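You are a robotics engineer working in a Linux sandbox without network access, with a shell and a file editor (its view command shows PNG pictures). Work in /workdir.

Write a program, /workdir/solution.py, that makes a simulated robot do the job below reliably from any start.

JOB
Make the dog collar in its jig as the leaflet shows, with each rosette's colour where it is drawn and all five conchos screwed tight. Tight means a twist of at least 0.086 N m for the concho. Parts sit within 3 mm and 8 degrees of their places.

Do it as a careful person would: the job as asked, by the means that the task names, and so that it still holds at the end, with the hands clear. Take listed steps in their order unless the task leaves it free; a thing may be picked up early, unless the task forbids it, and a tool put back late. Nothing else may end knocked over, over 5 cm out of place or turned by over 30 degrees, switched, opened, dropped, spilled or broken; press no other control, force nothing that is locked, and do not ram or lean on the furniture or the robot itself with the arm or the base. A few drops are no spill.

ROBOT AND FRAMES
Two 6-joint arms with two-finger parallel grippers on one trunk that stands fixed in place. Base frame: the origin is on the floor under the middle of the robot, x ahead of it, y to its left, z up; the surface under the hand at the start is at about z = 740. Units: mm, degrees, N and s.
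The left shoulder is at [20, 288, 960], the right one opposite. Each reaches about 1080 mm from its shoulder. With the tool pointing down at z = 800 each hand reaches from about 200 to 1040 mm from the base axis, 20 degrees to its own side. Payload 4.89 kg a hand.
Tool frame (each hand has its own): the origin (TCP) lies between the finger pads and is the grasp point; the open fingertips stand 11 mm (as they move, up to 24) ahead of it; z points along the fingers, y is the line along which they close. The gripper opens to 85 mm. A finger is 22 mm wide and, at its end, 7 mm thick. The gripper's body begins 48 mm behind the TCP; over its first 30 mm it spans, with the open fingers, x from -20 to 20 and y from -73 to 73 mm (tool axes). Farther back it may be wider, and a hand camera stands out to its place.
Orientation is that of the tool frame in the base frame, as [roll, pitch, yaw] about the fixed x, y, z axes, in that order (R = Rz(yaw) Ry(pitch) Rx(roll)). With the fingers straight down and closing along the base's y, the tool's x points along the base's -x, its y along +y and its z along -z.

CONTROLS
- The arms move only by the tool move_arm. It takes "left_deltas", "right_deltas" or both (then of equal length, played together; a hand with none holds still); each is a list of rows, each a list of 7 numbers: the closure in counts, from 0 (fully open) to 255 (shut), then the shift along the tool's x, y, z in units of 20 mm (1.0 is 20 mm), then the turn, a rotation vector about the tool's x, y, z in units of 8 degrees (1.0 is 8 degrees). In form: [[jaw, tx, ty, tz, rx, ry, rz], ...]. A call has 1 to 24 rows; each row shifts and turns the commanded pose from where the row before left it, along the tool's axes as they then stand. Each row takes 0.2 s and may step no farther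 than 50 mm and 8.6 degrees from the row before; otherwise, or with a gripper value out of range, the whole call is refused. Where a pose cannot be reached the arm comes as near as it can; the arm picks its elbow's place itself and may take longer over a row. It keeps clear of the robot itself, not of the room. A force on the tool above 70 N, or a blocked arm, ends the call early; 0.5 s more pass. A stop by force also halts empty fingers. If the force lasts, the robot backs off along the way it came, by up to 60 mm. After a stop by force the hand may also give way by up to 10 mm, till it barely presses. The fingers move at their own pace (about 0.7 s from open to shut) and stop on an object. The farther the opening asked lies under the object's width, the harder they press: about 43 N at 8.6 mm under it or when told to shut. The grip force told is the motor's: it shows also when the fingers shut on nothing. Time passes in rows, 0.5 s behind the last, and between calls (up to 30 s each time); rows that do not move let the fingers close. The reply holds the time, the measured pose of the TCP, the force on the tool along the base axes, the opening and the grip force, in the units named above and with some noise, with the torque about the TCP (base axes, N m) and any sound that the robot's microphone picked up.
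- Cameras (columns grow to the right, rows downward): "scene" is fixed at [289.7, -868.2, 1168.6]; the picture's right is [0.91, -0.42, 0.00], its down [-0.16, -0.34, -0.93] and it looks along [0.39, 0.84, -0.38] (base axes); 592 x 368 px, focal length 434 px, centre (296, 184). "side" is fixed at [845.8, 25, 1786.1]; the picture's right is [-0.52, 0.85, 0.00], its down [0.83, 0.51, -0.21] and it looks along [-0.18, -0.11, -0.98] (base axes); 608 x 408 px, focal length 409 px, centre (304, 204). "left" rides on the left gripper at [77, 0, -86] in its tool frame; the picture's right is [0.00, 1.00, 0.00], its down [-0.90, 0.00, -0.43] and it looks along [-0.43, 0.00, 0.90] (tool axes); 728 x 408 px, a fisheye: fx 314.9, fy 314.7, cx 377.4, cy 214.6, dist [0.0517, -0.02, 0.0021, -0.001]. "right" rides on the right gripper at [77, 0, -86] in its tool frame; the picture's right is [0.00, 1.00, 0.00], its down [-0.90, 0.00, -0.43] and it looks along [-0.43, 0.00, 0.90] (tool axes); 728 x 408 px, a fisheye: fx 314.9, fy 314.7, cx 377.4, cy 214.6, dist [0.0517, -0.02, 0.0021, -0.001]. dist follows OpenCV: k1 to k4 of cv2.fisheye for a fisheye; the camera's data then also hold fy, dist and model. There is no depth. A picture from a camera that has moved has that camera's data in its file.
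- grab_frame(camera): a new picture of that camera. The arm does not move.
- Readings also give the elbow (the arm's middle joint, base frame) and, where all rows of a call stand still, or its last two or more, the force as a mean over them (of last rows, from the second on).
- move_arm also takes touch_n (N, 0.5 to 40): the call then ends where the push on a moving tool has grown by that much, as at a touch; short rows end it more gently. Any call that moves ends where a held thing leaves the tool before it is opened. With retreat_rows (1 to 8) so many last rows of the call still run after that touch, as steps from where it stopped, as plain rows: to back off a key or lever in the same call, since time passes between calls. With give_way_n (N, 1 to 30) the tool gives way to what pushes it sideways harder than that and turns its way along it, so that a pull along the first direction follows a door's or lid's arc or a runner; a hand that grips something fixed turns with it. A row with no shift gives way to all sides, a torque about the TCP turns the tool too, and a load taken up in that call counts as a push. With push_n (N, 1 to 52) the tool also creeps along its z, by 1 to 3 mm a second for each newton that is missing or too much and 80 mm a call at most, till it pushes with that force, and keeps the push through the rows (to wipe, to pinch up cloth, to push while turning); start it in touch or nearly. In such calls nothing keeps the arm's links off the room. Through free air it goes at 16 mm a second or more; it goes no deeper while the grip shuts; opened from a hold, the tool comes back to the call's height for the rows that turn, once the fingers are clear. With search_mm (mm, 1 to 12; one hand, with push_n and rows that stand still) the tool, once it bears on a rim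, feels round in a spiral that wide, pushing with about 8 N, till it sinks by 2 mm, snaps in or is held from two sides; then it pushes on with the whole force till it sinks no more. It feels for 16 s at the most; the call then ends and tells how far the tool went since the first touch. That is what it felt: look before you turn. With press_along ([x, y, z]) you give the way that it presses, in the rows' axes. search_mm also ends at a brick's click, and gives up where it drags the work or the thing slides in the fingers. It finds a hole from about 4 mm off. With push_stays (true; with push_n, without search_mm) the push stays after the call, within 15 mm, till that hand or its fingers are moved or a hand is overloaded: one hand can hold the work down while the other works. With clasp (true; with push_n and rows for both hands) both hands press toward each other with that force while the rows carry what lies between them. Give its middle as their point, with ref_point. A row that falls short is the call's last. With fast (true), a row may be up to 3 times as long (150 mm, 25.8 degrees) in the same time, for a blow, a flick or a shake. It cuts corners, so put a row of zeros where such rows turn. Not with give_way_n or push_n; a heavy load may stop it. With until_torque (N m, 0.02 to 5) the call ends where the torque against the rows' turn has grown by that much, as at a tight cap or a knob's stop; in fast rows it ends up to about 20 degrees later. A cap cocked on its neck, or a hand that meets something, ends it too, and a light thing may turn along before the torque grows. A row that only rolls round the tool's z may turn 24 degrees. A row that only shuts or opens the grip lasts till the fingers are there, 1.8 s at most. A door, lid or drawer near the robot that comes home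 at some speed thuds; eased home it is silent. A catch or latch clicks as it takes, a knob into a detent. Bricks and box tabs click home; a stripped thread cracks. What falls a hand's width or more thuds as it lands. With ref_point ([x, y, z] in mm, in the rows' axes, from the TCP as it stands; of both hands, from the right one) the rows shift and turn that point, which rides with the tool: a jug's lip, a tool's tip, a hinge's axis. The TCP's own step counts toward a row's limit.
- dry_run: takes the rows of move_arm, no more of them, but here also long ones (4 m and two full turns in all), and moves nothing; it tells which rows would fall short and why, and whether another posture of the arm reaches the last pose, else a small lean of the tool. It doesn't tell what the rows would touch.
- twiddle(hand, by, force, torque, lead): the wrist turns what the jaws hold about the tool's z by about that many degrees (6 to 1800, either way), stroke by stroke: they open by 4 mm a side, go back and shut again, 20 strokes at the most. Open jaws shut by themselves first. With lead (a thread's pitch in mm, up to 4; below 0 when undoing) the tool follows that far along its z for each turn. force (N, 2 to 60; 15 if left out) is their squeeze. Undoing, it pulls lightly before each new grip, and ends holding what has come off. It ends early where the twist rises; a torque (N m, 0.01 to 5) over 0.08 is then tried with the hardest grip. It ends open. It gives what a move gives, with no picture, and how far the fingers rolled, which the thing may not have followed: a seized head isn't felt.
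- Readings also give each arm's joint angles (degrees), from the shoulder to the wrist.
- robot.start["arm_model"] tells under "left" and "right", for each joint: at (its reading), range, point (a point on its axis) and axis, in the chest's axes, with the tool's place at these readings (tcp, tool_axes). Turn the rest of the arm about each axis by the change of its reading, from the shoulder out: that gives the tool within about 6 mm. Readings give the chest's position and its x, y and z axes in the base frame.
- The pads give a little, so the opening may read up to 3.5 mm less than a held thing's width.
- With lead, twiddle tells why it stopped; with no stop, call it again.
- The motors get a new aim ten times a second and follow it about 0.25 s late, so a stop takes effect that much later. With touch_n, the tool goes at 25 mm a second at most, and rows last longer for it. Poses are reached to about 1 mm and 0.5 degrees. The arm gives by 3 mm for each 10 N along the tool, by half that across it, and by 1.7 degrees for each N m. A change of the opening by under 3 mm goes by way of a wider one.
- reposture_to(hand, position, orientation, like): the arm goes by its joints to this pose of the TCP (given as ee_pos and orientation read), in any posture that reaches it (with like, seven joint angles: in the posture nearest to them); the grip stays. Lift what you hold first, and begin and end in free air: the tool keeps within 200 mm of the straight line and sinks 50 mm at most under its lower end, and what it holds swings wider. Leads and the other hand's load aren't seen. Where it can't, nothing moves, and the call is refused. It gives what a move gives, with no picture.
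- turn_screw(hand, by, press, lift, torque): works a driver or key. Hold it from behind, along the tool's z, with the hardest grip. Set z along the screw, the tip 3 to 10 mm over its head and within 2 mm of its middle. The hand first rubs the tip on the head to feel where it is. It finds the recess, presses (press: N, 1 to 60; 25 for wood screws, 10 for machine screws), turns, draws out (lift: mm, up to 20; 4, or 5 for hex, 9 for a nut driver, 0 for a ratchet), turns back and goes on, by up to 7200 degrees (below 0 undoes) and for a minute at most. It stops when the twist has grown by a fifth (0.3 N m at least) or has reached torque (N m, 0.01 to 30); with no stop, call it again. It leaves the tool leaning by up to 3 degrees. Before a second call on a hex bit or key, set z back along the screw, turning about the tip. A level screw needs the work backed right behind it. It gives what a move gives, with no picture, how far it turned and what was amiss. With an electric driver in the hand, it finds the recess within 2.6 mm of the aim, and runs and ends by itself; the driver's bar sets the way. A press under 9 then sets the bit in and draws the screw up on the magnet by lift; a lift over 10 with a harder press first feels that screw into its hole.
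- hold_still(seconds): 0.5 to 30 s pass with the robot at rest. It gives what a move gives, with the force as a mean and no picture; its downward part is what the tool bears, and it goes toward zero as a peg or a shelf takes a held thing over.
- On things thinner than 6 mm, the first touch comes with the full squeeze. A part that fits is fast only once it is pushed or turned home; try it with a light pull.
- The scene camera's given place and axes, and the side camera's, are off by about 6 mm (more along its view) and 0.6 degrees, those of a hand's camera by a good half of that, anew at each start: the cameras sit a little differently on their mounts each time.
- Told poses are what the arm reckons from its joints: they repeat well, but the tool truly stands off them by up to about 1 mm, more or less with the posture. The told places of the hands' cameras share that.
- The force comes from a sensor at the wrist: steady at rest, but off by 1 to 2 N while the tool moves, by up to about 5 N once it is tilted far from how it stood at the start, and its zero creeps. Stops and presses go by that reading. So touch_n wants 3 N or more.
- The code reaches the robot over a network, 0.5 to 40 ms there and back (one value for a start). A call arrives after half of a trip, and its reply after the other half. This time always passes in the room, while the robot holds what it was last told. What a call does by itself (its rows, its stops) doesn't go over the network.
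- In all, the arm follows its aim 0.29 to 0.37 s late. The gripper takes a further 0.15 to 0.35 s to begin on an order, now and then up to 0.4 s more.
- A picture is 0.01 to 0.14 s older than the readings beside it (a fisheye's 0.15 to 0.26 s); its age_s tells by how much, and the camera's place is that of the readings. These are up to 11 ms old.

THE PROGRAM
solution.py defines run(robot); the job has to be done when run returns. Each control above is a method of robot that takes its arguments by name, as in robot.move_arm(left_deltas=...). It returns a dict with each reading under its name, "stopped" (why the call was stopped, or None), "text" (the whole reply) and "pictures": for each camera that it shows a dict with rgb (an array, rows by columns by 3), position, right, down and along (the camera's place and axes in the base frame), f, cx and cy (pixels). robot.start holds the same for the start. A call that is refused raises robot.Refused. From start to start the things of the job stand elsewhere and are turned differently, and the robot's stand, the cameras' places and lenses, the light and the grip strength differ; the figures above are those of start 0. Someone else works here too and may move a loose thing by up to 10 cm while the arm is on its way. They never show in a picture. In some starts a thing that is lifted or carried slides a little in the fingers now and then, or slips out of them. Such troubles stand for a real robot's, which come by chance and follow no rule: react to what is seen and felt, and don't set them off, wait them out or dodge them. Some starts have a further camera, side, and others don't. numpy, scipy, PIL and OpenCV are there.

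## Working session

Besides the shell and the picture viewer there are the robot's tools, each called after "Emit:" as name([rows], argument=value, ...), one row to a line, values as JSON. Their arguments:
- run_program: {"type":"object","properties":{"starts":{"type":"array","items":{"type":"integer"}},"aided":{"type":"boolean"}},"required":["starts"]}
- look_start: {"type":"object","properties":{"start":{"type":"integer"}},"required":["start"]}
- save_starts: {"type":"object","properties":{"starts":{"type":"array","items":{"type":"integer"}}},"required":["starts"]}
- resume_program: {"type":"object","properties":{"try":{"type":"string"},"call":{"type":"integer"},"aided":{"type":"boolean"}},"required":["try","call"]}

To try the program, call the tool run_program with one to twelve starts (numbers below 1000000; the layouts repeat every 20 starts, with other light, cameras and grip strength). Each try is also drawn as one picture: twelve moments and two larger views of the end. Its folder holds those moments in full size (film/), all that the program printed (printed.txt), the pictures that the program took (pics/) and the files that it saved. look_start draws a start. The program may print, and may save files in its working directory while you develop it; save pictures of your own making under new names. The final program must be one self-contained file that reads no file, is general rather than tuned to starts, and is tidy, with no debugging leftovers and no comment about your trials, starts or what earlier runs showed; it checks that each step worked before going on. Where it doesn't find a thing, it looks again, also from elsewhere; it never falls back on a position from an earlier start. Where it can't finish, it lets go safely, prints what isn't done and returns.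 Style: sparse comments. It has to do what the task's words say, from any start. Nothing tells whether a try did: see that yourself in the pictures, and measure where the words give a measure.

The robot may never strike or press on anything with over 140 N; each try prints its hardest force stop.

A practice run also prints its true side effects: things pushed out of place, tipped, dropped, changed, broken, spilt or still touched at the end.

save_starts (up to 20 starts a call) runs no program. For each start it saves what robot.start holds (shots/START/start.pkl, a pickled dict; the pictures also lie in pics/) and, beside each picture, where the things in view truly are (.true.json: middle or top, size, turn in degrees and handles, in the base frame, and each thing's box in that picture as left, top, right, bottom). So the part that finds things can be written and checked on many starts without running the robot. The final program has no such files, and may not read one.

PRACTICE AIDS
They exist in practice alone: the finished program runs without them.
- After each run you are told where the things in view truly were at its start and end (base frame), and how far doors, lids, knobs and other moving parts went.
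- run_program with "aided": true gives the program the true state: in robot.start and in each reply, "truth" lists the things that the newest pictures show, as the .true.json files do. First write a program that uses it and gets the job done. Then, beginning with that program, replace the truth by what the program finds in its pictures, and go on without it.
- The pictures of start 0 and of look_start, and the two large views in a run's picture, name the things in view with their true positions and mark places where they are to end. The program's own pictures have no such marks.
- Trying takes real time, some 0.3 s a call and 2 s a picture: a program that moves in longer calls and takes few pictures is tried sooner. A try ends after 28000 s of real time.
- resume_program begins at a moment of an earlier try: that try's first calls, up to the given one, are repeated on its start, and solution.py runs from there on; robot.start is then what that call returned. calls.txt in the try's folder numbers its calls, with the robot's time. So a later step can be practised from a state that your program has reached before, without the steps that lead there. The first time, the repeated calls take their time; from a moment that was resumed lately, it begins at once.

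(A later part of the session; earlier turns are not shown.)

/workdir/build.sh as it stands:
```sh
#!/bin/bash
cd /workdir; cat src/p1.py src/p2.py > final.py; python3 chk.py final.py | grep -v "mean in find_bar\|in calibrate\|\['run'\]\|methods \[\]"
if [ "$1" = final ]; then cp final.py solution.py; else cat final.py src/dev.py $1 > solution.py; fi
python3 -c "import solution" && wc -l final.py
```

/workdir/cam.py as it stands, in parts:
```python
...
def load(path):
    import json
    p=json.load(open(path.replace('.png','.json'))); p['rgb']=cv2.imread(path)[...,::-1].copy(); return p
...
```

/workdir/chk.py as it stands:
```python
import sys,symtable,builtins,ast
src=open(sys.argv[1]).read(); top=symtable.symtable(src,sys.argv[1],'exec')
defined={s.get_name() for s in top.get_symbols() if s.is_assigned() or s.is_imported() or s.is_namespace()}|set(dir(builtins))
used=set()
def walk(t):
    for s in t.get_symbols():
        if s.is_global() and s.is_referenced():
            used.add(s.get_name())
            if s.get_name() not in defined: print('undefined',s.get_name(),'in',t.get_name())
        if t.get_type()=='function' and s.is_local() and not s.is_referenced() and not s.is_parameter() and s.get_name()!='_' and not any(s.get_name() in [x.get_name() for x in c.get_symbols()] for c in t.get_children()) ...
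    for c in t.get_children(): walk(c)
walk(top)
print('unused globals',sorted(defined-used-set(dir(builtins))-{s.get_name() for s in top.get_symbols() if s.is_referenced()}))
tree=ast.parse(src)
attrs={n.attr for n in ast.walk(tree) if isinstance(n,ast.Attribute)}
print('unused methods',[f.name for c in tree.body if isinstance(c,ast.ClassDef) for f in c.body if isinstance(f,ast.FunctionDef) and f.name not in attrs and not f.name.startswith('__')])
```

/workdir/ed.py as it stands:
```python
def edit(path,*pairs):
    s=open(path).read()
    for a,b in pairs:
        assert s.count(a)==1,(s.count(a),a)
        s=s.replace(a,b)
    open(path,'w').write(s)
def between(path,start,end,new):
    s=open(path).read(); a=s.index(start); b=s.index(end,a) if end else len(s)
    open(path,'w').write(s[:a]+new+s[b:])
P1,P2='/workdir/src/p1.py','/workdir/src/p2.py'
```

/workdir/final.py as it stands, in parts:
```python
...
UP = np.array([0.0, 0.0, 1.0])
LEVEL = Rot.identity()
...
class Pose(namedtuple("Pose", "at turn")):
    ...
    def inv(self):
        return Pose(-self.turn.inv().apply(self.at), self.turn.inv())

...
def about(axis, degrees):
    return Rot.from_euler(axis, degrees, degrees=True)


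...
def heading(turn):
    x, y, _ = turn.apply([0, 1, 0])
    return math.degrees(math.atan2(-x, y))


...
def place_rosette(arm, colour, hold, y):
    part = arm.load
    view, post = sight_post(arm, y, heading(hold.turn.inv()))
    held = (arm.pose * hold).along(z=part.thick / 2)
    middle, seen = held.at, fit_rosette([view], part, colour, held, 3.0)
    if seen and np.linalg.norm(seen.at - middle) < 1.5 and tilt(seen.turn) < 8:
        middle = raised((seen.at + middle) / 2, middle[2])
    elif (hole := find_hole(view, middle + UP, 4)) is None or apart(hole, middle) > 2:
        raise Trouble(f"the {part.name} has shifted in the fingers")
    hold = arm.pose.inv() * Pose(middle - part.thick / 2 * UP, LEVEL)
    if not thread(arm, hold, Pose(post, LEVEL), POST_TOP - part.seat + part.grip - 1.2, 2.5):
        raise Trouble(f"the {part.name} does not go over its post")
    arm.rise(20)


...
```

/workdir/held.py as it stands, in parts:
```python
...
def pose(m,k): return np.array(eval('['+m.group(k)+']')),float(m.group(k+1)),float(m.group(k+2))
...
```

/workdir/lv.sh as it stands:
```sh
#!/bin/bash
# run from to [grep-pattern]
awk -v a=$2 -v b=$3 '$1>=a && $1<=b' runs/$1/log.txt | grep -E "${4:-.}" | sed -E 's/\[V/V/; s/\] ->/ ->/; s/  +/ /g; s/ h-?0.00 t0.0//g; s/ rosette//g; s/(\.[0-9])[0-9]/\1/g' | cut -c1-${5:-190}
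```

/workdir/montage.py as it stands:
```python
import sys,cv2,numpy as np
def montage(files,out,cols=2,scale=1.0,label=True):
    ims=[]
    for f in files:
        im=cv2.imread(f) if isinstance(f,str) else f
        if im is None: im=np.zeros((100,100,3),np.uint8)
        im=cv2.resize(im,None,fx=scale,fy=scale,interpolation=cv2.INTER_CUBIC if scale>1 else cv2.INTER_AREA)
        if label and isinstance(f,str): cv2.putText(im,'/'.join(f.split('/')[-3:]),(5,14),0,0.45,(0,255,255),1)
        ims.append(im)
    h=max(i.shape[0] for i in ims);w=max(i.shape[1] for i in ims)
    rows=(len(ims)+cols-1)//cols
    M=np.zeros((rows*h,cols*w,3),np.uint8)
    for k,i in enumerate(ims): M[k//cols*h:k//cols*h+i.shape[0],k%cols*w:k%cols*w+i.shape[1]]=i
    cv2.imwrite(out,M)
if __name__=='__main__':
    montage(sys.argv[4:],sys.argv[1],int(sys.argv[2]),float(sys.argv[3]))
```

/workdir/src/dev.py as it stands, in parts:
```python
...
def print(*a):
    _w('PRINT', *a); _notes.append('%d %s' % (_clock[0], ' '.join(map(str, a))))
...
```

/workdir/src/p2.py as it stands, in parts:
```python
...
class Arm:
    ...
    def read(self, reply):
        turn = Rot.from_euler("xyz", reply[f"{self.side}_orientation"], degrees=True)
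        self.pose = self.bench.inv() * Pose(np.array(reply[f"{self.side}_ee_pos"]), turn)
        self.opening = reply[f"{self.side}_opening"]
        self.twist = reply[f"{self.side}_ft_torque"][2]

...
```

Emit:
run_program(starts=[10,1,6], aided=true)

```text
start 10: the program ran to its end; ended at 695 s after 514 calls; force stops 0; side effects: none; picture: runs/030_start10/film.png
truly, at the start (base frame, mm): face strap middle [570.0, 55.0, 764.0], turned -90.0 degrees; inlay strip middle [630.0, 55.0, 763.0], turned -90.0 degrees; large rosette middle [600.0, 385.0, 763.0], turned -90.0 degrees; large rosette middle [525.0, -205.0, 763.0], turned -90.0 degrees; large rosette middle [455.0, 385.0, 763.0], turned -90.0 degrees; large rosette middle [525.0, -275.0, 763.0], turned -90.0 degrees; large rosette middle [525.0, 315.0, 763.0], turned -90.0 degrees; small rosette middle [455.0, -205.0, 762.0], turned -90.0 degrees; small rosette middle [455.0, 315.0, 762.0], turned -90.0 degrees; small rosette middle [600.0, -275.0, 762.0], turned -90.0 degrees; small rosette middle [525.0, 385.0, 762.0], turned -90.0 degrees; small rosette middle [455.0, -275.0, 762.0], turned -90.0 degrees; concho middle [691.0, 110.0, 745.0], turned -70.0 degrees; concho middle [364.0, -46.0, 745.0], turned 153.0 degrees; concho middle [708.0, 258.0, 745.0], turned 101.0 degrees; concho middle [679.0, -357.0, 745.0], turned 56.0 degrees
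truly, at the end (base frame, mm): face strap middle [485.0, 55.0, 770.0], turned -90.0 degrees; inlay strip middle [485.0, 55.0, 772.0], turned -90.0 degrees; large rosette middle [600.0, 385.0, 763.0], turned -90.0 degrees; large rosette middle [525.0, -205.0, 763.0], turned -90.0 degrees; large rosette middle [485.0, 55.0, 775.0], turned -92.0 degrees; large rosette middle [485.0, 111.0, 775.0], turned -89.0 degrees; large rosette middle [525.0, 315.0, 763.0], turned -90.0 degrees; small rosette middle [455.0, -205.0, 762.0], turned -90.0 degrees; small rosette middle [485.0, 112.0, 778.0], turned -92.0 degrees; small rosette middle [485.0, 55.0, 778.0], turned -99.0 degrees; small rosette middle [525.0, 385.0, 762.0], turned -90.0 degrees; small rosette middle [455.0, -275.0, 762.0], turned -90.0 degrees; concho middle [691.0, 110.0, 745.0], turned -70.0 degrees; concho middle [364.0, -46.0, 745.0], turned 153.0 degrees; concho middle [708.0, 258.0, 745.0], turned 101.0 degrees; concho middle [485.0, 55.0, 785.0], turned 60.0 degrees
694 The collar is made.

start 1: the program ran to its end; ended at 659 s after 498 calls; force stops 0; side effects: none; picture: runs/030_start1/film.png
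truly, at the start (base frame, mm): face strap middle [670.0, 105.0, 764.0], turned -90.0 degrees; inlay strip middle [730.0, 105.0, 763.0], turned -90.0 degrees; large rosette middle [700.0, 435.0, 763.0], turned -90.0 degrees; large rosette middle [625.0, -155.0, 763.0], turned -90.0 degrees; large rosette middle [555.0, 435.0, 763.0], turned -90.0 degrees; large rosette middle [625.0, -225.0, 763.0], turned -90.0 degrees; large rosette middle [625.0, 365.0, 763.0], turned -90.0 degrees; small rosette middle [555.0, -155.0, 762.0], turned -90.0 degrees; small rosette middle [555.0, 365.0, 762.0], turned -90.0 degrees; small rosette middle [700.0, -225.0, 762.0], turned -90.0 degrees; small rosette middle [625.0, 435.0, 762.0], turned -90.0 degrees; small rosette middle [555.0, -225.0, 762.0], turned -90.0 degrees; concho middle [496.0, 121.0, 745.0], turned 102.0 degrees; concho middle [797.0, 294.0, 745.0], turned 69.0 degrees; concho middle [473.0, 221.0, 745.0], turned -103.0 degrees; concho middle [494.0, -29.0, 745.0], turned -71.0 degrees
truly, at the end (base frame, mm): face strap middle [586.0, 105.0, 770.0], turned -90.0 degrees; inlay strip middle [586.0, 104.0, 772.0], turned -90.0 degrees; large rosette middle [700.0, 435.0, 763.0], turned -90.0 degrees; large rosette middle [625.0, -155.0, 763.0], turned -90.0 degrees; large rosette middle [586.0, 105.0, 775.0], turned -92.0 degrees; large rosette middle [586.0, 161.0, 775.0], turned -88.0 degrees; large rosette middle [625.0, 365.0, 763.0], turned -90.0 degrees; small rosette middle [555.0, -155.0, 762.0], turned -90.0 degrees; small rosette middle [586.0, 161.0, 778.0], turned -88.0 degrees; small rosette middle [586.0, 105.0, 778.0], turned -88.0 degrees; small rosette middle [625.0, 435.0, 762.0],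 turned -90.0 degrees; small rosette middle [555.0, -225.0, 762.0], turned -90.0 degrees; concho middle [496.0, 121.0, 745.0], turned 102.0 degrees; concho middle [797.0, 294.0, 745.0], turned 69.0 degrees; concho middle [473.0, 221.0, 745.0], turned -103.0 degrees; concho middle [585.0, 161.0, 785.0], turned -84.0 degrees
659 The collar is made.

start 6: the program ran to its end; ended at 670 s after 507 calls; force stops 0; side effects: none; picture: runs/030_start6/film.png
truly, at the start (base frame, mm): face strap middle [570.0, -45.0, 764.0], turned -90.0 degrees; inlay strip middle [630.0, -45.0, 763.0], turned -90.0 degrees; large rosette middle [600.0, 285.0, 763.0], turned -90.0 degrees; large rosette middle [525.0, -305.0, 763.0], turned -90.0 degrees; large rosette middle [455.0, 285.0, 763.0], turned -90.0 degrees; large rosette middle [525.0, -375.0, 763.0], turned -90.0 degrees; large rosette middle [525.0, 215.0, 763.0], turned -90.0 degrees; small rosette middle [455.0, -305.0, 762.0], turned -90.0 degrees; small rosette middle [455.0, 215.0, 762.0], turned -90.0 degrees; small rosette middle [600.0, -375.0, 762.0], turned -90.0 degrees; small rosette middle [525.0, 285.0, 762.0], turned -90.0 degrees; small rosette middle [455.0, -375.0, 762.0], turned -90.0 degrees; concho middle [396.0, 87.0, 745.0], turned -76.0 degrees; concho middle [388.0, -77.0, 745.0], turned 54.0 degrees; concho middle [645.0, 201.0, 757.0], turned -41.0 degrees; concho middle [567.0, -254.0, 757.0], turned 166.0 degrees
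truly, at the end (base frame, mm): face strap middle [485.0, -46.0, 770.0], turned -90.0 degrees; inlay strip middle [485.0, -46.0, 772.0], turned -90.0 degrees; large rosette middle [600.0, 285.0, 763.0], turned -90.0 degrees; large rosette middle [525.0, -305.0, 763.0], turned -90.0 degrees; large rosette middle [485.0, -46.0, 775.0], turned -92.0 degrees; large rosette middle [485.0, 11.0, 775.0], turned -90.0 degrees; large rosette middle [525.0, 215.0, 763.0], turned -90.0 degrees; small rosette middle [455.0, -305.0, 762.0], turned -90.0 degrees; small rosette middle [455.0, 215.0, 762.0], turned -90.0 degrees; small rosette middle [485.0, -46.0, 778.0], turned -72.0 degrees; small rosette middle [486.0, 9.0, 778.0], turned -68.0 degrees; small rosette middle [455.0, -375.0, 762.0], turned -90.0 degrees; concho middle [485.0, -46.0, 785.0], turned -81.0 degrees; concho middle [388.0, -77.0, 745.0], turned 54.0 degrees; concho middle [485.0, 10.0, 785.0], turned -57.0 degrees; concho middle [567.0, -254.0, 757.0], turned 166.0 degrees
669 The collar is made.
```

```bash
cd /workdir; for d in runs/030*; do echo $d; grep -h "PROBE roll\|place_concho\|tighten" $d/log.txt | cut -c1-130 | sed "s/'//g; s/  */ /g; s/ t[01]//g; s/PROBE roll//"; done
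```

```text
runs/030_start1
 496.5 place_concho [right P([0.72, 0.0, 26.7] h-0.05.1) 0.00] -> [ 0.7 -0.8 33.2]
 504.6  True h-115 z53.8 tw0.00 [l z24.0 y-91 t2, s z27.0 y-88 t2]
 513.5  True h-115 z53.4 tw-0.01 [l z24.0 y-91 t2, s z27.0 y-88 t2]
 522.0  True h-115 z53.3 tw0.00 [l z24.0 y-91 t2, s z27.0 y-88 t2]
 530.9  True h-115 z53.9 tw-0.01 [l z24.0 y-91 t3, s z27.0 y-88 t3]
 538.9  False h-32 z53.8 tw-0.06 [l z23.0 y-91, s z26.0 y-88]
 557.4 tighten [right [ 0.7 -0.8 54.5]] -> True
 594.0 place_concho [right P([-0.29, -0.0, 24.7] h-0.15.1) 56.00] -> [ 0.6 55.6 33.2]
 602.0  True h-115 z54.0 tw-0.02 [l z23.0 y-87, s z26.0 y-87, c z34.0 y60]
 610.5  True h-115 z53.4 tw0.00 [l z23.0 y-87, s z27.0 y-87, c z34.0 y-170]
 619.0  True h-115 z53.5 tw0.00 [l z23.0 y-87, s z26.0 y-87, c z33.0 y-43]
 627.6  True h-115 z53.8 tw0.01 [l z23.0 y-87, s z26.0 y-87, c z33.0 y88]
 635.7  False h-41 z53.8 tw-0.09 [l z23.0 y-87, s z26.0 y-87, c z33.0 y-65]
 648.1 tighten [right [ 0.6 55.6 54.5]] -> True
runs/030_start10
 520.8 place_concho [right P([0.33, -0.0, 25.6] h-0.10.2) 0.00] -> [-0.4 -0.3 33.2]
 529.0  True h-115 z53.9 tw0.03 [l z23.0 y-91, s z26.0 y-98, c z34.0 y-163]
 538.1  True h-115 z54.0 tw0.03 [l z23.0 y-91, s z26.0 y-98, c z34.0 y-34]
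 546.8  True h-115 z54.0 tw0.03 [l z23.0 y-91, s z27.0 y-98, c z33.0 y94]
 555.6  True h-115 z53.6 tw0.03 [l z23.0 y-92, s z26.0 y-99, c z33.0 y-137]
 564.2  False h-29 z53.6 tw-0.07 [l z23.0 y-91, s z26.0 y-99, c z33.0 y82]
 581.8 tighten [right [-0.4 -0.3 54.5]] -> True
 624.1 place_concho [right P([0.72, 0.0, 24.9] h0.10.3) 56.00] -> [ 0.1 56. 33.2]
 633.0  True h-115 z53.9 tw0.04 [l z23.0 y-89, s z26.0 y-91]
 643.3  True h-115 z53.5 tw0.03 [l z23.0 y-89, s z26.0 y-91]
 652.5  True h-115 z53.6 tw0.00 [l z23.0 y-89, s z26.0 y-91]
 662.2  True h-115 z54.0 tw0.03 [l z23.0 y-89, s z26.0 y-91]
 671.4  False h-47 z54.1 tw-0.05 [l z23.0 y-89, s z26.0 y-91]
 684.1 tighten [right [ 0.1 56. 54.5]] -> True
runs/030_start6
 509.3 place_concho [left P([0.12, 0.0, 25.3] h0.20.0) 56.00] -> [ 0. 56.2 33.2]
 517.9  True h-116 z53.9 tw0.00 [l z23.0 y-89, s z26.0 y-68, c z34.0 y88]
 526.5  True h-115 z54.5 tw0.00 [l z23.0 y-89, s z26.0 y-68, c z34.0 y-138]
 534.8  True h-115 z54.0 tw-0.02 [l z23.0 y-89, s z26.0 y-68, c z33.0 y-3]
 543.7  True h-115 z54.1 tw-0.02 [l z23.0 y-89, s z26.0 y-68, c z33.0 y132]
 552.6  False h-49 z54.3 tw-0.09 [l z23.0 y-89, s z26.0 y-68, c z33.0 y-27]
 567.0 tighten [left [ 0. 56.2 54.5]] -> True
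 603.4 place_concho [left P([0.29, -0.0, 25.4] h-0.00.1) 0.00] -> [-0.2 -0.4 33.2]
 611.4  True h-115 z53.7 tw-0.03 [l z23.0 y-92, s z26.0 y-72, c z35.0 y62]
 620.9  True h-115 z54.1 tw-0.02 [l z23.0 y-92, s z27.0 y-72, c z34.0 y-168]
 630.1  True h-115 z53.8 tw-0.02 [l z23.0 y-92, s z26.0 y-72, c z33.0 y-46]
 639.2  True h-115 z54.1 tw0.00 [l z23.0 y-92, s z26.0 y-72, c z33.0 y86]
 647.6  False h-42 z53.8 tw-0.12 [l z23.0 y-92, s z26.0 y-72, c z33.0 y-66]
 659.4 tighten [left [-0.2 -0.4 54.5]] -> True
```

```bash
cd /workdir; ./lv.sh 030_start6 320 440 "." 200 | grep -v "find_post\|TEXT" | head -70
```

```text
 320.9 TRUTH large[0,57,23] y-89 t0
 324.8 lower True 59.2 P([0.1, 56.4, 58.8] h0.2 t0.1) 0.0
 325.6_seated [right large teal 56.0 -> True
 325.6 add_rosette [. large teal 56.0 0 -> None
 325.6 > add_rosette [. small red 0.0 0]
 333.9 locate_rosette [V42 V43] small red [ 114.1 -331.7 10. ] -> P([115.0, -330.0, 10.9] h0.0 t1.9)
 338.6 lower True 30.6 P([115.0, -330.2, 30.0] h-14.9 t0.1) 40.1
 341.1 closed 28.9
 341.1 pick_up [right small P([115.0, -330.0, 9.0] h0.0 t0.0) -14.9 0.0 -> P([0.0, 0.0, 22.1] h-14.9 t0.1)
 341.1 pick_rosette [right V42 small P([115.0, -330.0, 10.9] h0.0 t1.9) 0 -> P([0.0, 0.0, 22.1] h-14.9 t0.1)
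 344.9 TRUTH small[74,-18,49] y-71 t4
 344.9 fit_rosette [V44] small red P([75.3, -19.2, 48.1] h0.0 t0.2) 3.0 -> P([74.4, -18.9, 48.1] h-9.7 t1.8)
 356.9 settle [-0.1 -0. -0. ] 0.1
 358.8 lower True 50.1 P([0.8, -0.0, 50.1] h-14.8 t0.3) 29.2
 360.0 PROBE release h-15 z50.2 tw0.0 ['l z23.0 y-92 t0', 's z26.0 y-72 t0']
 360.0 thread [right P([0.5, 0.0, 22.1] h-14.9 t0.1) P([0.4, 0.0, 33.2]) 5.2 2.5 -> True
 364.9 TRUTH small[-1,1,26] y-72 t0
 368.8 lower True 59.2 P([-0.3, 1.0, 59.0] h-0.0 t0.2) 0.0
 369.8_seated [right small red 0.0 -> True
 369.8 add_rosette [. small red 0.0 0 -> None
 369.8 > add_rosette [. small red 56.0 0]
 382.9 locate_rosette [V46 V47] small red [ 37.9 330.6 10. ] -> P([39.5, 330.4, 9.7] h0.2 t1.2)
 387.4 lower True 30.6 P([38.8, 329.8, 31.0] h-14.8 t0.1) 40.1
 389.8 closed 29.6
 389.8 pick_up [left small P([39.5, 330.4, 9.0] h0.2 t0.0) -14.7 0.0 -> P([-0.5, 0.0, 22.0] h-15.0 t0.1)
 389.8 pick_rosette [left V46 small P([39.5, 330.4, 9.7] h0.2 t1.2) 0 -> P([-0.5, 0.0, 22.0] h-15.0 t0.1)
 393.8 TRUTH small[76,35,49] y-67 t3
 393.8 fit_rosette [V48] small red P([74.7, 35.4, 47.8] h0.2 t0.0) 3.0 -> P([75.5, 35.2, 47.8] h-7.1 t1.9)
 397.6 settle [ 0.2 0.2 -0.3] -0.2
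 399.4 lower True 50.0 P([-1.3, 56.9, 49.7] h-15.0 t0.1) 29.6
 401.2 PROBE release h-15 z49.7 tw-0.0 ['l z23.0 y-89 t0', 's z26.0 y-68 t0']
 401.2 thread [left P([-0.9, -0.0, 22.0] h-14.8 t0.1) P([-0.3, 56.6, 33.2]) 5.2 2.5 -> True
 406.4 TRUTH small[0,56,26] y-68 t0
 410.3 lower True 59.2 P([-0.4, 56.0, 59.1] h-0.1 t0.1) 0.0
 411.3_seated [left small red 56.0 -> True
 411.3 add_rosette [. small red 56.0 0 -> None
 411.3 > add_concho [. 0]
```

```bash
cd /workdir; ./lv.sh 030_start10 330 390 "." 200 | grep -v "find_post\|TEXT" | head -40; cat rh.py
```

```text
 336.7 locate_rosette [V44 V45] small red [ 113.2 -331.5 10. ] -> P([114.8, -330.4, 10.4] h-0.0 t1.9)
 341.3 lower True 30.6 P([115.5, -330.5, 30.8] h15.0 t0.3) 40.0
 343.6 closed 28.0
 343.6 pick_up [right small P([114.8, -330.4, 9.0] h-0.0 t0.0) 14.9 0.0 -> P([0.6, 0.0, 21.9] h15.0 t0.2)
 343.6 pick_rosette [right V44 small P([114.8, -330.4, 10.4] h-0.0 t1.9) 0 -> P([0.6, 0.0, 21.9] h15.0 t0.2)
 347.5 TRUTH small[74,21,49] y-96 t1
 347.5 fit_rosette [V46] small red P([74.4, 20.4, 48.6] h-0.0 t0.1) 3.0 -> None
 360.7 settle [ 0. -0.2 -1.2] 0.0
 362.5 lower True 49.9 P([0.6, 0.6, 49.4] h15.0 t0.1) 27.7
 364.6 PROBE release h15 z49.5 tw0.0 ['l z23.0 y-91 t0', 's z26.0 y-98 t0']
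 364.6 thread [right P([0.6, -0.0, 21.9] h15.0 t0.1) P([-0.1, 0.3, 33.2]) 5.2 2.5 -> True
 369.9 TRUTH small[0,0,26] y-98 t0
 373.9 lower True 59.2 P([0.0, -0.1, 59.1] h-0.2 t0.0) 0.0
 375.0_seated [right small red 0.0 -> True
 375.0 add_rosette [. small red 0.0 0 -> None
 375.0 > add_rosette [. small red 56.0 0]
 388.2 locate_rosette [V48 V49] small red [-28.8 259. 10. ] -> P([-30.0, 259.8, 9.8] h-0.0 t2.8)
import sys; sys.path.insert(0,'src')
import pickle,functools,numpy as np,cv2
from p1 import *
from montage import montage
from th import M,pic,stat
np.set_printoptions(precision=2,suppress=True,linewidth=200)
@functools.lru_cache(2)
def R(run): return pickle.load(open(f'runs/{run}/rec.pkl','rb'))
class FA: pass
def V(run,n):
    e=R(run)[n]; a=FA()
    a.bench=Pose(e['bench'][0],Rot.from_quat(e['bench'][1])); a.pose=Pose(e['pose'][0],Rot.from_quat(e['pose'][1]))
    a.opening=e['opening']; a.mount=e['mount']; a.grey=e['grey']
    p=dict(e['pic']); p['rgb']=cv2.imdecode(p['rgb'],1)
    v=View(p,a); v.e=e; v.n=n; v.arm=a
    return v
```

```bash
cd /workdir; cat > st2.py <<'EOF'
import re,glob,numpy as np,collections
w=lambda a,p:(a+p/2)%p-p/2
rows=[];none=collections.Counter();tot=collections.Counter();heads=collections.defaultdict(list)
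for f in sorted(glob.glob('runs/0[123]*/log.txt')):
    L=open(f).read().split('\n'); op=None
    for i,l in enumerate(L):
        if ' closed ' in l: op=float(l.split()[-1])
        m=re.search(r'pick_up .*rosette.* h(\S+) t\S+\) (\S+) (\S+)\] ->',l)
        if m: yaw=float(m[2])
        m=re.search(r'fit_rosette \[\[V(\d+)\] (\w+) rosette (\w+) P\(\[(.*?)\] h(\S+) t\S+\) 3.00\] -> (.*)',l)
        if not m: continue
        key=(f[5:8]>='027',m[2]); tot[key]+=1
        h=re.search(r' h(\S+) t(\S+)\)',m[6])
        if not h: none[key]+=1
        else: heads[m[2]].append(w(float(h[1]),30))
        t=re.search(m[2]+r'\[(-?\d+),(-?\d+),(4\d|5\d)\] y(-?\d+) t(\d+)',L[i-1]) if 'TRUTH' in L[i-1] else None
        if t: rows.append((m[2],yaw,op,int(t[4])+90,float(h[1]) if h else np.nan,f[5:-8],m[1]))
print(tot,none)
for p in ('large','small'):
    r=[x for x in rows if x[0]==p]
    e=np.array([w(x[4]-x[3],30) for x in r]); print(p,len(r),'err pct',np.nanpercentile(abs(e),[50,90,99,100]).round(1),'nan',np.isnan(e).sum())
    print(' true turn pct',np.percentile([abs(x[3]) for x in r],[50,75,90,100]))
    print(' seen turn >6:',np.mean(abs(np.array(heads[p]))>6).round(2),len(heads[p]))
    print([(round(x[1]),x[2],x[3],round(x[4],0)) for x in r if abs(x[3])>5 or np.isnan(x[4])][:40])
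EOF
python3 st2.py
```

```text
Counter({(False, 'large'): 188, (False, 'small'): 176, (True, 'large'): 71, (True, 'small'): 71}) Counter({(False, 'large'): 2, (False, 'small'): 1, (True, 'small'): 1})
large 0 err pct nan nan 0
numpy/lib/_nanfunctions_impl.py:1616: RuntimeWarning: Mean of empty slice
  return np.nanmean(a, axis, out=out, keepdims=keepdims)
Traceback (most recent call last):
  File "/workdir/st2.py", line 22, in <module>
    print(' true turn pct',np.percentile([abs(x[3]) for x in r],[50,75,90,100]))
                           ~~~~~~~~~~~~~^^^^^^^^^^^^^^^^^^^^^^^^^^^^^^^^^^^^^^^
IndexError: index -1 is out of bounds for axis 0 with size 0
```

```bash
cd /workdir; grep -B1 -m2 "fit_rosette" runs/030_start6/log.txt | cut -c1-200; sed -i "s/t=re.search(m\[2\]+r'.*/t=re.search(m[2]+r'\\\\[(-?\\\\d+),(-?\\\\d+),(4\\\\d|5\\\\d)\\\\] y(-?\\\\d+) t(\\\\d+)',L[i-1]) if 'TRUTH' in L[i-1] else None/" st2.py; grep -n "t=re.search" st2.py
```

```text
 256.0 find_post [V36 [ 0.   0.  33.2] 4.50] -> [-0.2  0.  33.2]
 256.0 fit_rosette [[V36] large rosette cream P([74.06, 19.74, 50.25] h-0.22 t0.0) 3.00] -> P([73.67, 19.77, 50.26] h0.13 t0.7)
--
 301.9 find_post [V40 [ 0.  56.  33.2] 4.50] -> [ 0.6 56.5 33.2]
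 301.9 fit_rosette [[V40] large rosette teal P([74.29, 35.25, 49.95] h0.00 t0.4) 3.00] -> P([74.63, 35.27, 49.96] h-2.07 t0.4)
16:        t=re.search(m[2]+r'\[(-?\d+),(-?\d+),(4\d|5\d)\] y(-?\d+) t(\d+)',L[i-1]) if 'TRUTH' in L[i-1] else None
```

```bash
cd /workdir; python3 - <<'EOF'
s=open('st2.py').read()
s=s.replace("""y(-?\\d+) t(\\d+)',L[i-1]) if 'TRUTH' in L[i-1] else None""","""y(-?\\d+) t(\\d+)',' '.join(x for x in L[i-3:i] if 'TRUTH' in x))""")
open('st2.py','w').write(s)
EOF
python3 st2.py 2>&1 | tail -12 | cut -c1-1500
```

```text
Counter({(False, 'large'): 188, (False, 'small'): 176, (True, 'large'): 71, (True, 'small'): 71}) Counter({(False, 'large'): 2, (False, 'small'): 1, (True, 'small'): 1})
large 190 err pct [0.4 0.9 1.3 2.9] nan 1
 true turn pct [  0.    0.   11.1 269. ]
 seen turn >6: 0.04 257
[(45, 39.9, -60, 1.0), (-15, 38.5, 11, 10.0), (-15, 38.4, 0, nan), (15, 38.5, -15, 14.0), (-15, 38.4, 15, -15.0), (-15, 37.2, 6, 6.0), (15, 38.4, -12, -12.0), (30, 38.4, 121, 1.0), (14, 38.4, 89, -1.0), (-10, 38.4, -30, -0.0), (-20, 39.9, 29, -1.0), (-7, 38.4, -31, -0.0), (15, 38.4, -12, -12.0), (28, 40.0, -30, 0.0), (15, 40.0, 240, -0.0), (-15, 37.2, 6, 6.0), (-7, 38.4, -31, -1.0), (7, 38.4, 30, 0.0), (-14, 40.0, 29, -1.0), (14, 38.3, 269, -0.0), (-15, 38.5, 14, 14.0), (-18, 38.5, 59, 0.0), (6, 38.3, 89, -0.0), (15, 38.4, -7, -7.0)]
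small 178 err pct [0.4 1.1 2.1 2.5] nan 2
 true turn pct [  0.    1.   20.2 179. ]
 seen turn >6: 0.07 245
[(-15, 28.9, 7, 7.0), (-15, 28.8, 17, -13.0), (15, 28.0, -9, -10.0), (-15, 28.9, 7, 6.0), (15, 28.8, -15, -15.0), (-15, 28.8, 24, -6.0), (-15, 28.8, 0, nan), (15, 27.9, -9, -9.0), (15, 28.7, -7, -6.0), (27, 30.0, 60, 1.0), (-50, 28.9, 119, -2.0), (15, 28.9, -17, 13.0), (3, 28.9, 30, 1.0), (24, 30.0, -30, -1.0), (-6, 29.6, -8, -8.0), (51, 28.7, -30, 1.0), (-26, 29.9, 30, -0.0), (-24, 30.0, -60, -0.0), (-15, 28.0, 7, 7.0), (-27, 27.5, 6, 4.0), (57, 28.8, -60, 0.0), (-17, 30.0, 30, -0.0), (7, 30.0, -30, 0.0), (86, 28.9, -44, -14.0), (16, 29.9, -30, 0.0), (23, 28.8, 179, -1.0), (-7, 28.9, -31, -0.0), (30, 28.9, 150, -0.0), (15, 30.0, -29, 1.0), (-15, 28.8, 8, 8.0), (15, 28.0, -6, nan), (-15, 28.9, 19, -10.0), (-15, 29.6, 23, -7.0)]
```

```bash
cd /workdir; python3 - <<'EOF'
from ed import *
edit(P2, ('''    hold = arm.pose.inv() * Pose(middle - part.thick / 2 * UP, LEVEL)
''', '''    hold = arm.pose.inv() * Pose(middle - part.thick / 2 * UP, about("z", heading(seen.turn)) if seen else LEVEL)
'''))
EOF
./build.sh; awk '{ if (length($0)>110) n++; if (length($0)>120) print FILENAME": "FNR": "length($0) } END {print n" over 110"}' final.py; python3 -m pyflakes final.py 2>&1 | head; python3 - <<'EOF'
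import re,ast
s=open('/workdir/final.py').read()
t=ast.parse(s)
for n in t.body:
    if isinstance(n,ast.Assign):
        for x in ast.walk(n.targets[0]):
            if isinstance(x,ast.Name) and len(re.findall(r'\b'+x.id+r'\b',s))<2: print('unused',x.id)
for n in ast.walk(t):
    if isinstance(n,ast.FunctionDef):
        if len(re.findall(r'\b'+n.name+r'\b',s))<2: print('unused fn',n.name)
        names={x.id for x in ast.walk(n) if isinstance(x,ast.Name)}
        for a in n.args.args:
            if a.arg not in names: print('unused arg',n.name,a.arg)
EOF
grep -n "#" final.py
```

```text
unused local profiles in fit_strip
unused local widened in find_post_row
1275 final.py
18 over 110
python3.13: No module named pyflakes
unused fn __mul__
22:# The board, the jig and the parts.
32:# seat: the underside's height in the collar; grip: the fingertips' height over the underside;
33:# rest: a strip's x on its rests.
41:# The leaflet's colours, post by post.
45:# Where a camera looks down from to survey its half of the bench.
136:# ---------------------------------------------------------------- pictures
309:# ---------------------------------------------------------------- strips and posts
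421:# ---------------------------------------------------------------- rosettes
490:# ---------------------------------------------------------------- conchos
588:# ---------------------------------------------------------------- arms
749:# ---------------------------------------------------------------- measuring the bench
859:# ---------------------------------------------------------------- handling
917:        # A concho may have taken the thread unfelt, and would lift the collar.
929:    # Only the corners of leaning pads catch a thin strip that lies flat.
1101:# ---------------------------------------------------------------- the job
```

```bash
cd /workdir; ls shots | tr '\n' ' '; ls shots/0 shots/0/pics; python3 -c "
import json;d=json.load(open('shots/0/pics/000_left.true.json'));print(json.dumps(d)[:600]);
T=d['things'] if isinstance(d,dict) else d
print(sorted({t['name'] for t in T}))"; cat th.py | head -40
```

```text
0 1 10 11 12 13 14 15 16 17 18 19 2 3 4 5 6 7 8 9 shots/0:
pics
start.pkl

shots/0/pics:
000_left.json
000_left.png
000_left.true.json
000_right.json
000_right.png
000_right.true.json
000_scene.json
000_scene.png
000_scene.true.json
000_side.json
000_side.png
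000_side.true.json
{"time_s": 0.0, "things": [{"name": "face strap", "centre": [720.0, -45.0, 764.0], "size": [290.0, 28.0, 4.0], "yaw": -90.0, "tilt": 0, "foot_top_z": [762.0, 765.0], "box": [188, 232, 355, 251]}, {"name": "inlay strip", "centre": [780.0, -45.0, 763.0], "size": [276.0, 15.0, 2.0], "yaw": -90.0, "tilt": 0, "foot_top_z": [762.0, 764.0], "box": [201, 265, 351, 278]}, {"name": "large rosette", "centre": [750.0, 285.0, 763.0], "size": [40.0, 40.0, 4.0], "yaw": -90.0, "tilt": 0, "foot_top_z": [761.0, 764.0], "box": [454, 247, 478, 268]}, {"name": "large rosette", "centre": [675.0, -305.0, 763.0], "si
['concho', 'face strap', 'inlay strip', 'large rosette', 'small rosette']
import sys; sys.path.insert(0,'src')
import pickle,functools,numpy as np,cv2
from p1 import *
from montage import montage
np.set_printoptions(precision=2,suppress=True,linewidth=200)
S=(1,3,4,6,7,8,11,12,13,15,16,18); S10=(0,2,4,5,9,10,14,18)
@functools.lru_cache(1)
def L(s,run=12): return pickle.load(open(f'runs/{run:03d}_start{s}/log.pkl','rb'))
class FA:
    bench=Pose(np.zeros(3),LEVEL); grey=0j
def views(s,pred,run=12):
    C,K,log=L(s,run); out=[]
    for side in('left','right'):
        Hh=[e[2] for e in log if e[1]=='cal' and e[0]==side][0]
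        es=[e for e in log if e[1]!='cal' and e[0]==side]
        ax=[np.column_stack([e[2][k] for k in('right','down','along')]) for e in es]
        b=np.mean([e[4]-e[2]['position']+Rot.from_quat(e[5]).apply([76.9,0,-85.4]) for e in es],0)*[1,1,0]
        a=FA(); a.o=Hh[2]+b+[-85,0,-12.7]; a.camera_shift=b
        for e in es:
            t=e[1] if isinstance(e[1],tuple) else (e[1],)
            if not (pred(t) if callable(pred) else t[0]==pred): continue
            a.pose=Pose(e[4]-a.o,Rot.from_quat(e[5])); a.opening=e[6]; a.mount=e[3]+np.r_[camera_axes(e[2]).inv().apply(e[2]['position']+b-e[4]),0,0,0]
            v=View(e[2],a); v.side=side; v.tag=t; v.b=b-a.o; o=C+[-85,0,-12]
            v.truth=[(x['name'],np.array(x['centre'])-o,x['yaw'],x['tilt']) for x in e[7]] if len(e)>7 else [('concho',np.array(k[0])-o,k[1],k[2]) for k in K]
            out.append(v)
    return out
def tr(v,name,near): return min([t for t in v.truth if t[0]==name],key=lambda t:np.linalg.norm(t[1]-near),default=None)
def M(ims,cols,scale=1,out='v/a.png'): montage([np.ascontiguousarray(i[...,::-1]).clip(0,255).astype(np.uint8) for i in ims],out,cols,scale)
def pic(v,at,half,step,mark=(),gain=1):
    p=v.plan(at,half,step); uv=v.pixels(p.points).astype(np.float32); im=(cv2.remap(v.rgb,uv[...,0],uv[...,1],cv2.INTER_CUBIC)*gain).clip(0,255).astype(np.uint8)
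    for q,r in mark:
        c=(v.onto(q,at)-p.points[0,0])/step; cv2.circle(im,(int(c[1]*16),int(c[0]*16)),int(r/step*16),(255,0,255),1,cv2.LINE_AA,4)
    return im
def stat(n,a):
    a=np.array(a,float); print(n,len(a),'mean',a.mean(0),'sd',a.std(0),'min',a.min(0),'max',a.max(0))
COL={'l':{2:'cream',0:'cream',-2:'cream',1:'teal',-1:'teal'},'s':{2:'teal',-2:'teal',0:'red',1:'red',-1:'red'}}
```

View /workdir/start0/pics/000_scene.png

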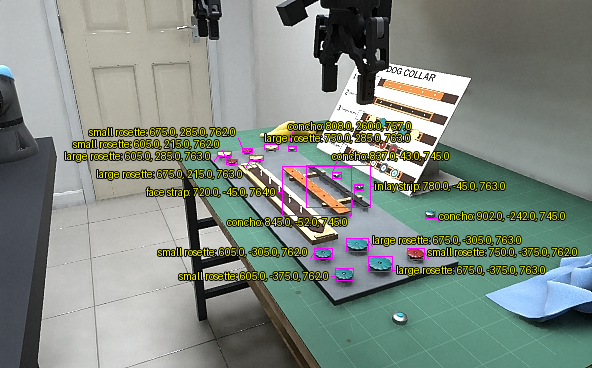

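```bash
cd /workdir; cat > lf.py <<'EOF'
import pickle,json,glob,numpy as np,cv2
from montage import montage
ims=[]
for s in range(20):
    st=pickle.load(open(f'shots/{s}/start.pkl','rb')); p=st['pictures']['scene']
    T=[t for f in glob.glob(f'shots/{s}/pics/*.true.json') for t in json.load(open(f))['things']]
    o=np.array([t['centre'] for t in T if t['name']=='face strap'][0])-[85,0,12]
    u,v=np.meshgrid(np.linspace(190,-190,260),np.linspace(270,0,190))
    P=o+np.stack([300+v*0.42,u,-10+v*0.9],-1)
    d=P-np.array(p['position']); z=d@np.array(p['along'])
    x=p['f']*(d@np.array(p['right']))/z+p['cx']; y=p['f']*(d@np.array(p['down']))/z+p['cy']
    ims.append(np.ascontiguousarray(cv2.remap(p['rgb'],x.astype('f'),y.astype('f'),cv2.INTER_CUBIC)[...,::-1]))
montage(ims,'v/a.png',5,1)
EOF
python3 lf.py
```

```text
(no output)
```

View /workdir/v/a.png

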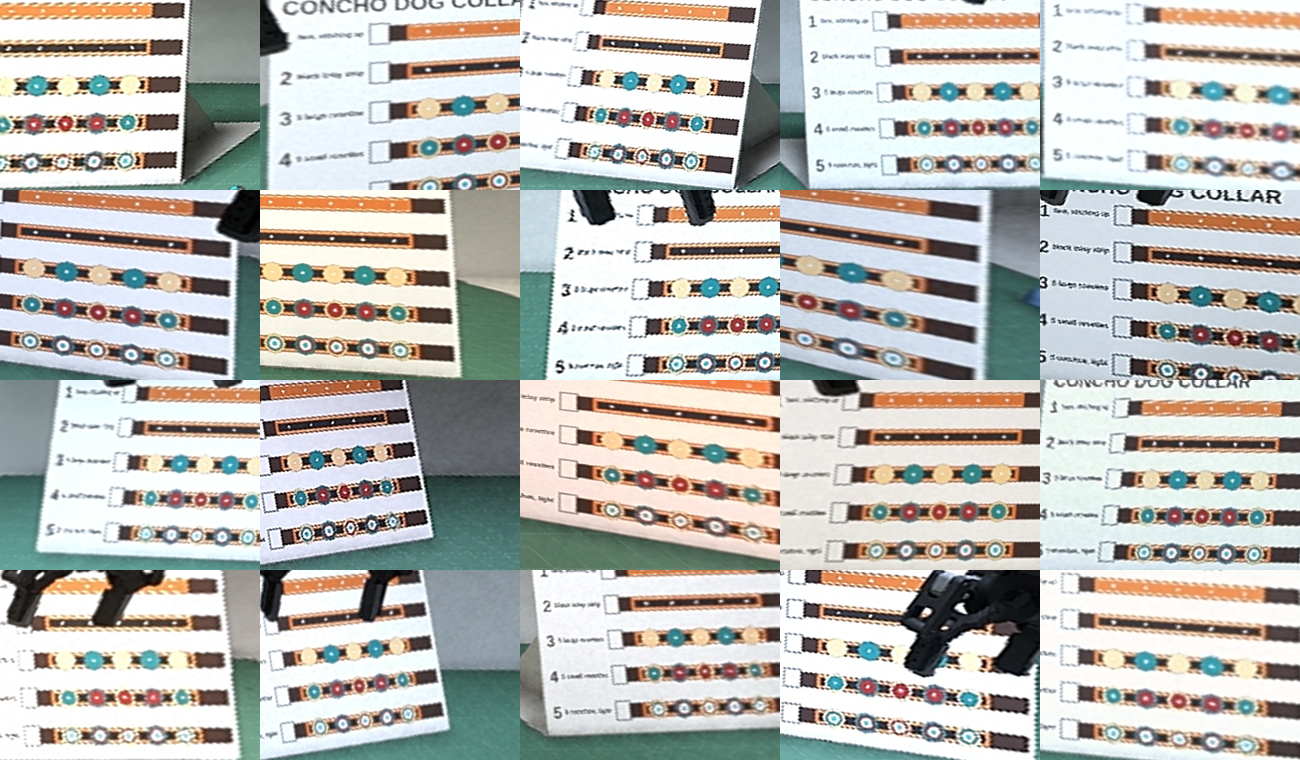

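```bash
cd /workdir; ./build.sh; cp src/p1.py src/p1_031.py; cp src/p2.py src/p2_031.py
```

```text
unused local profiles in fit_strip
unused local widened in find_post_row
1275 final.py
```

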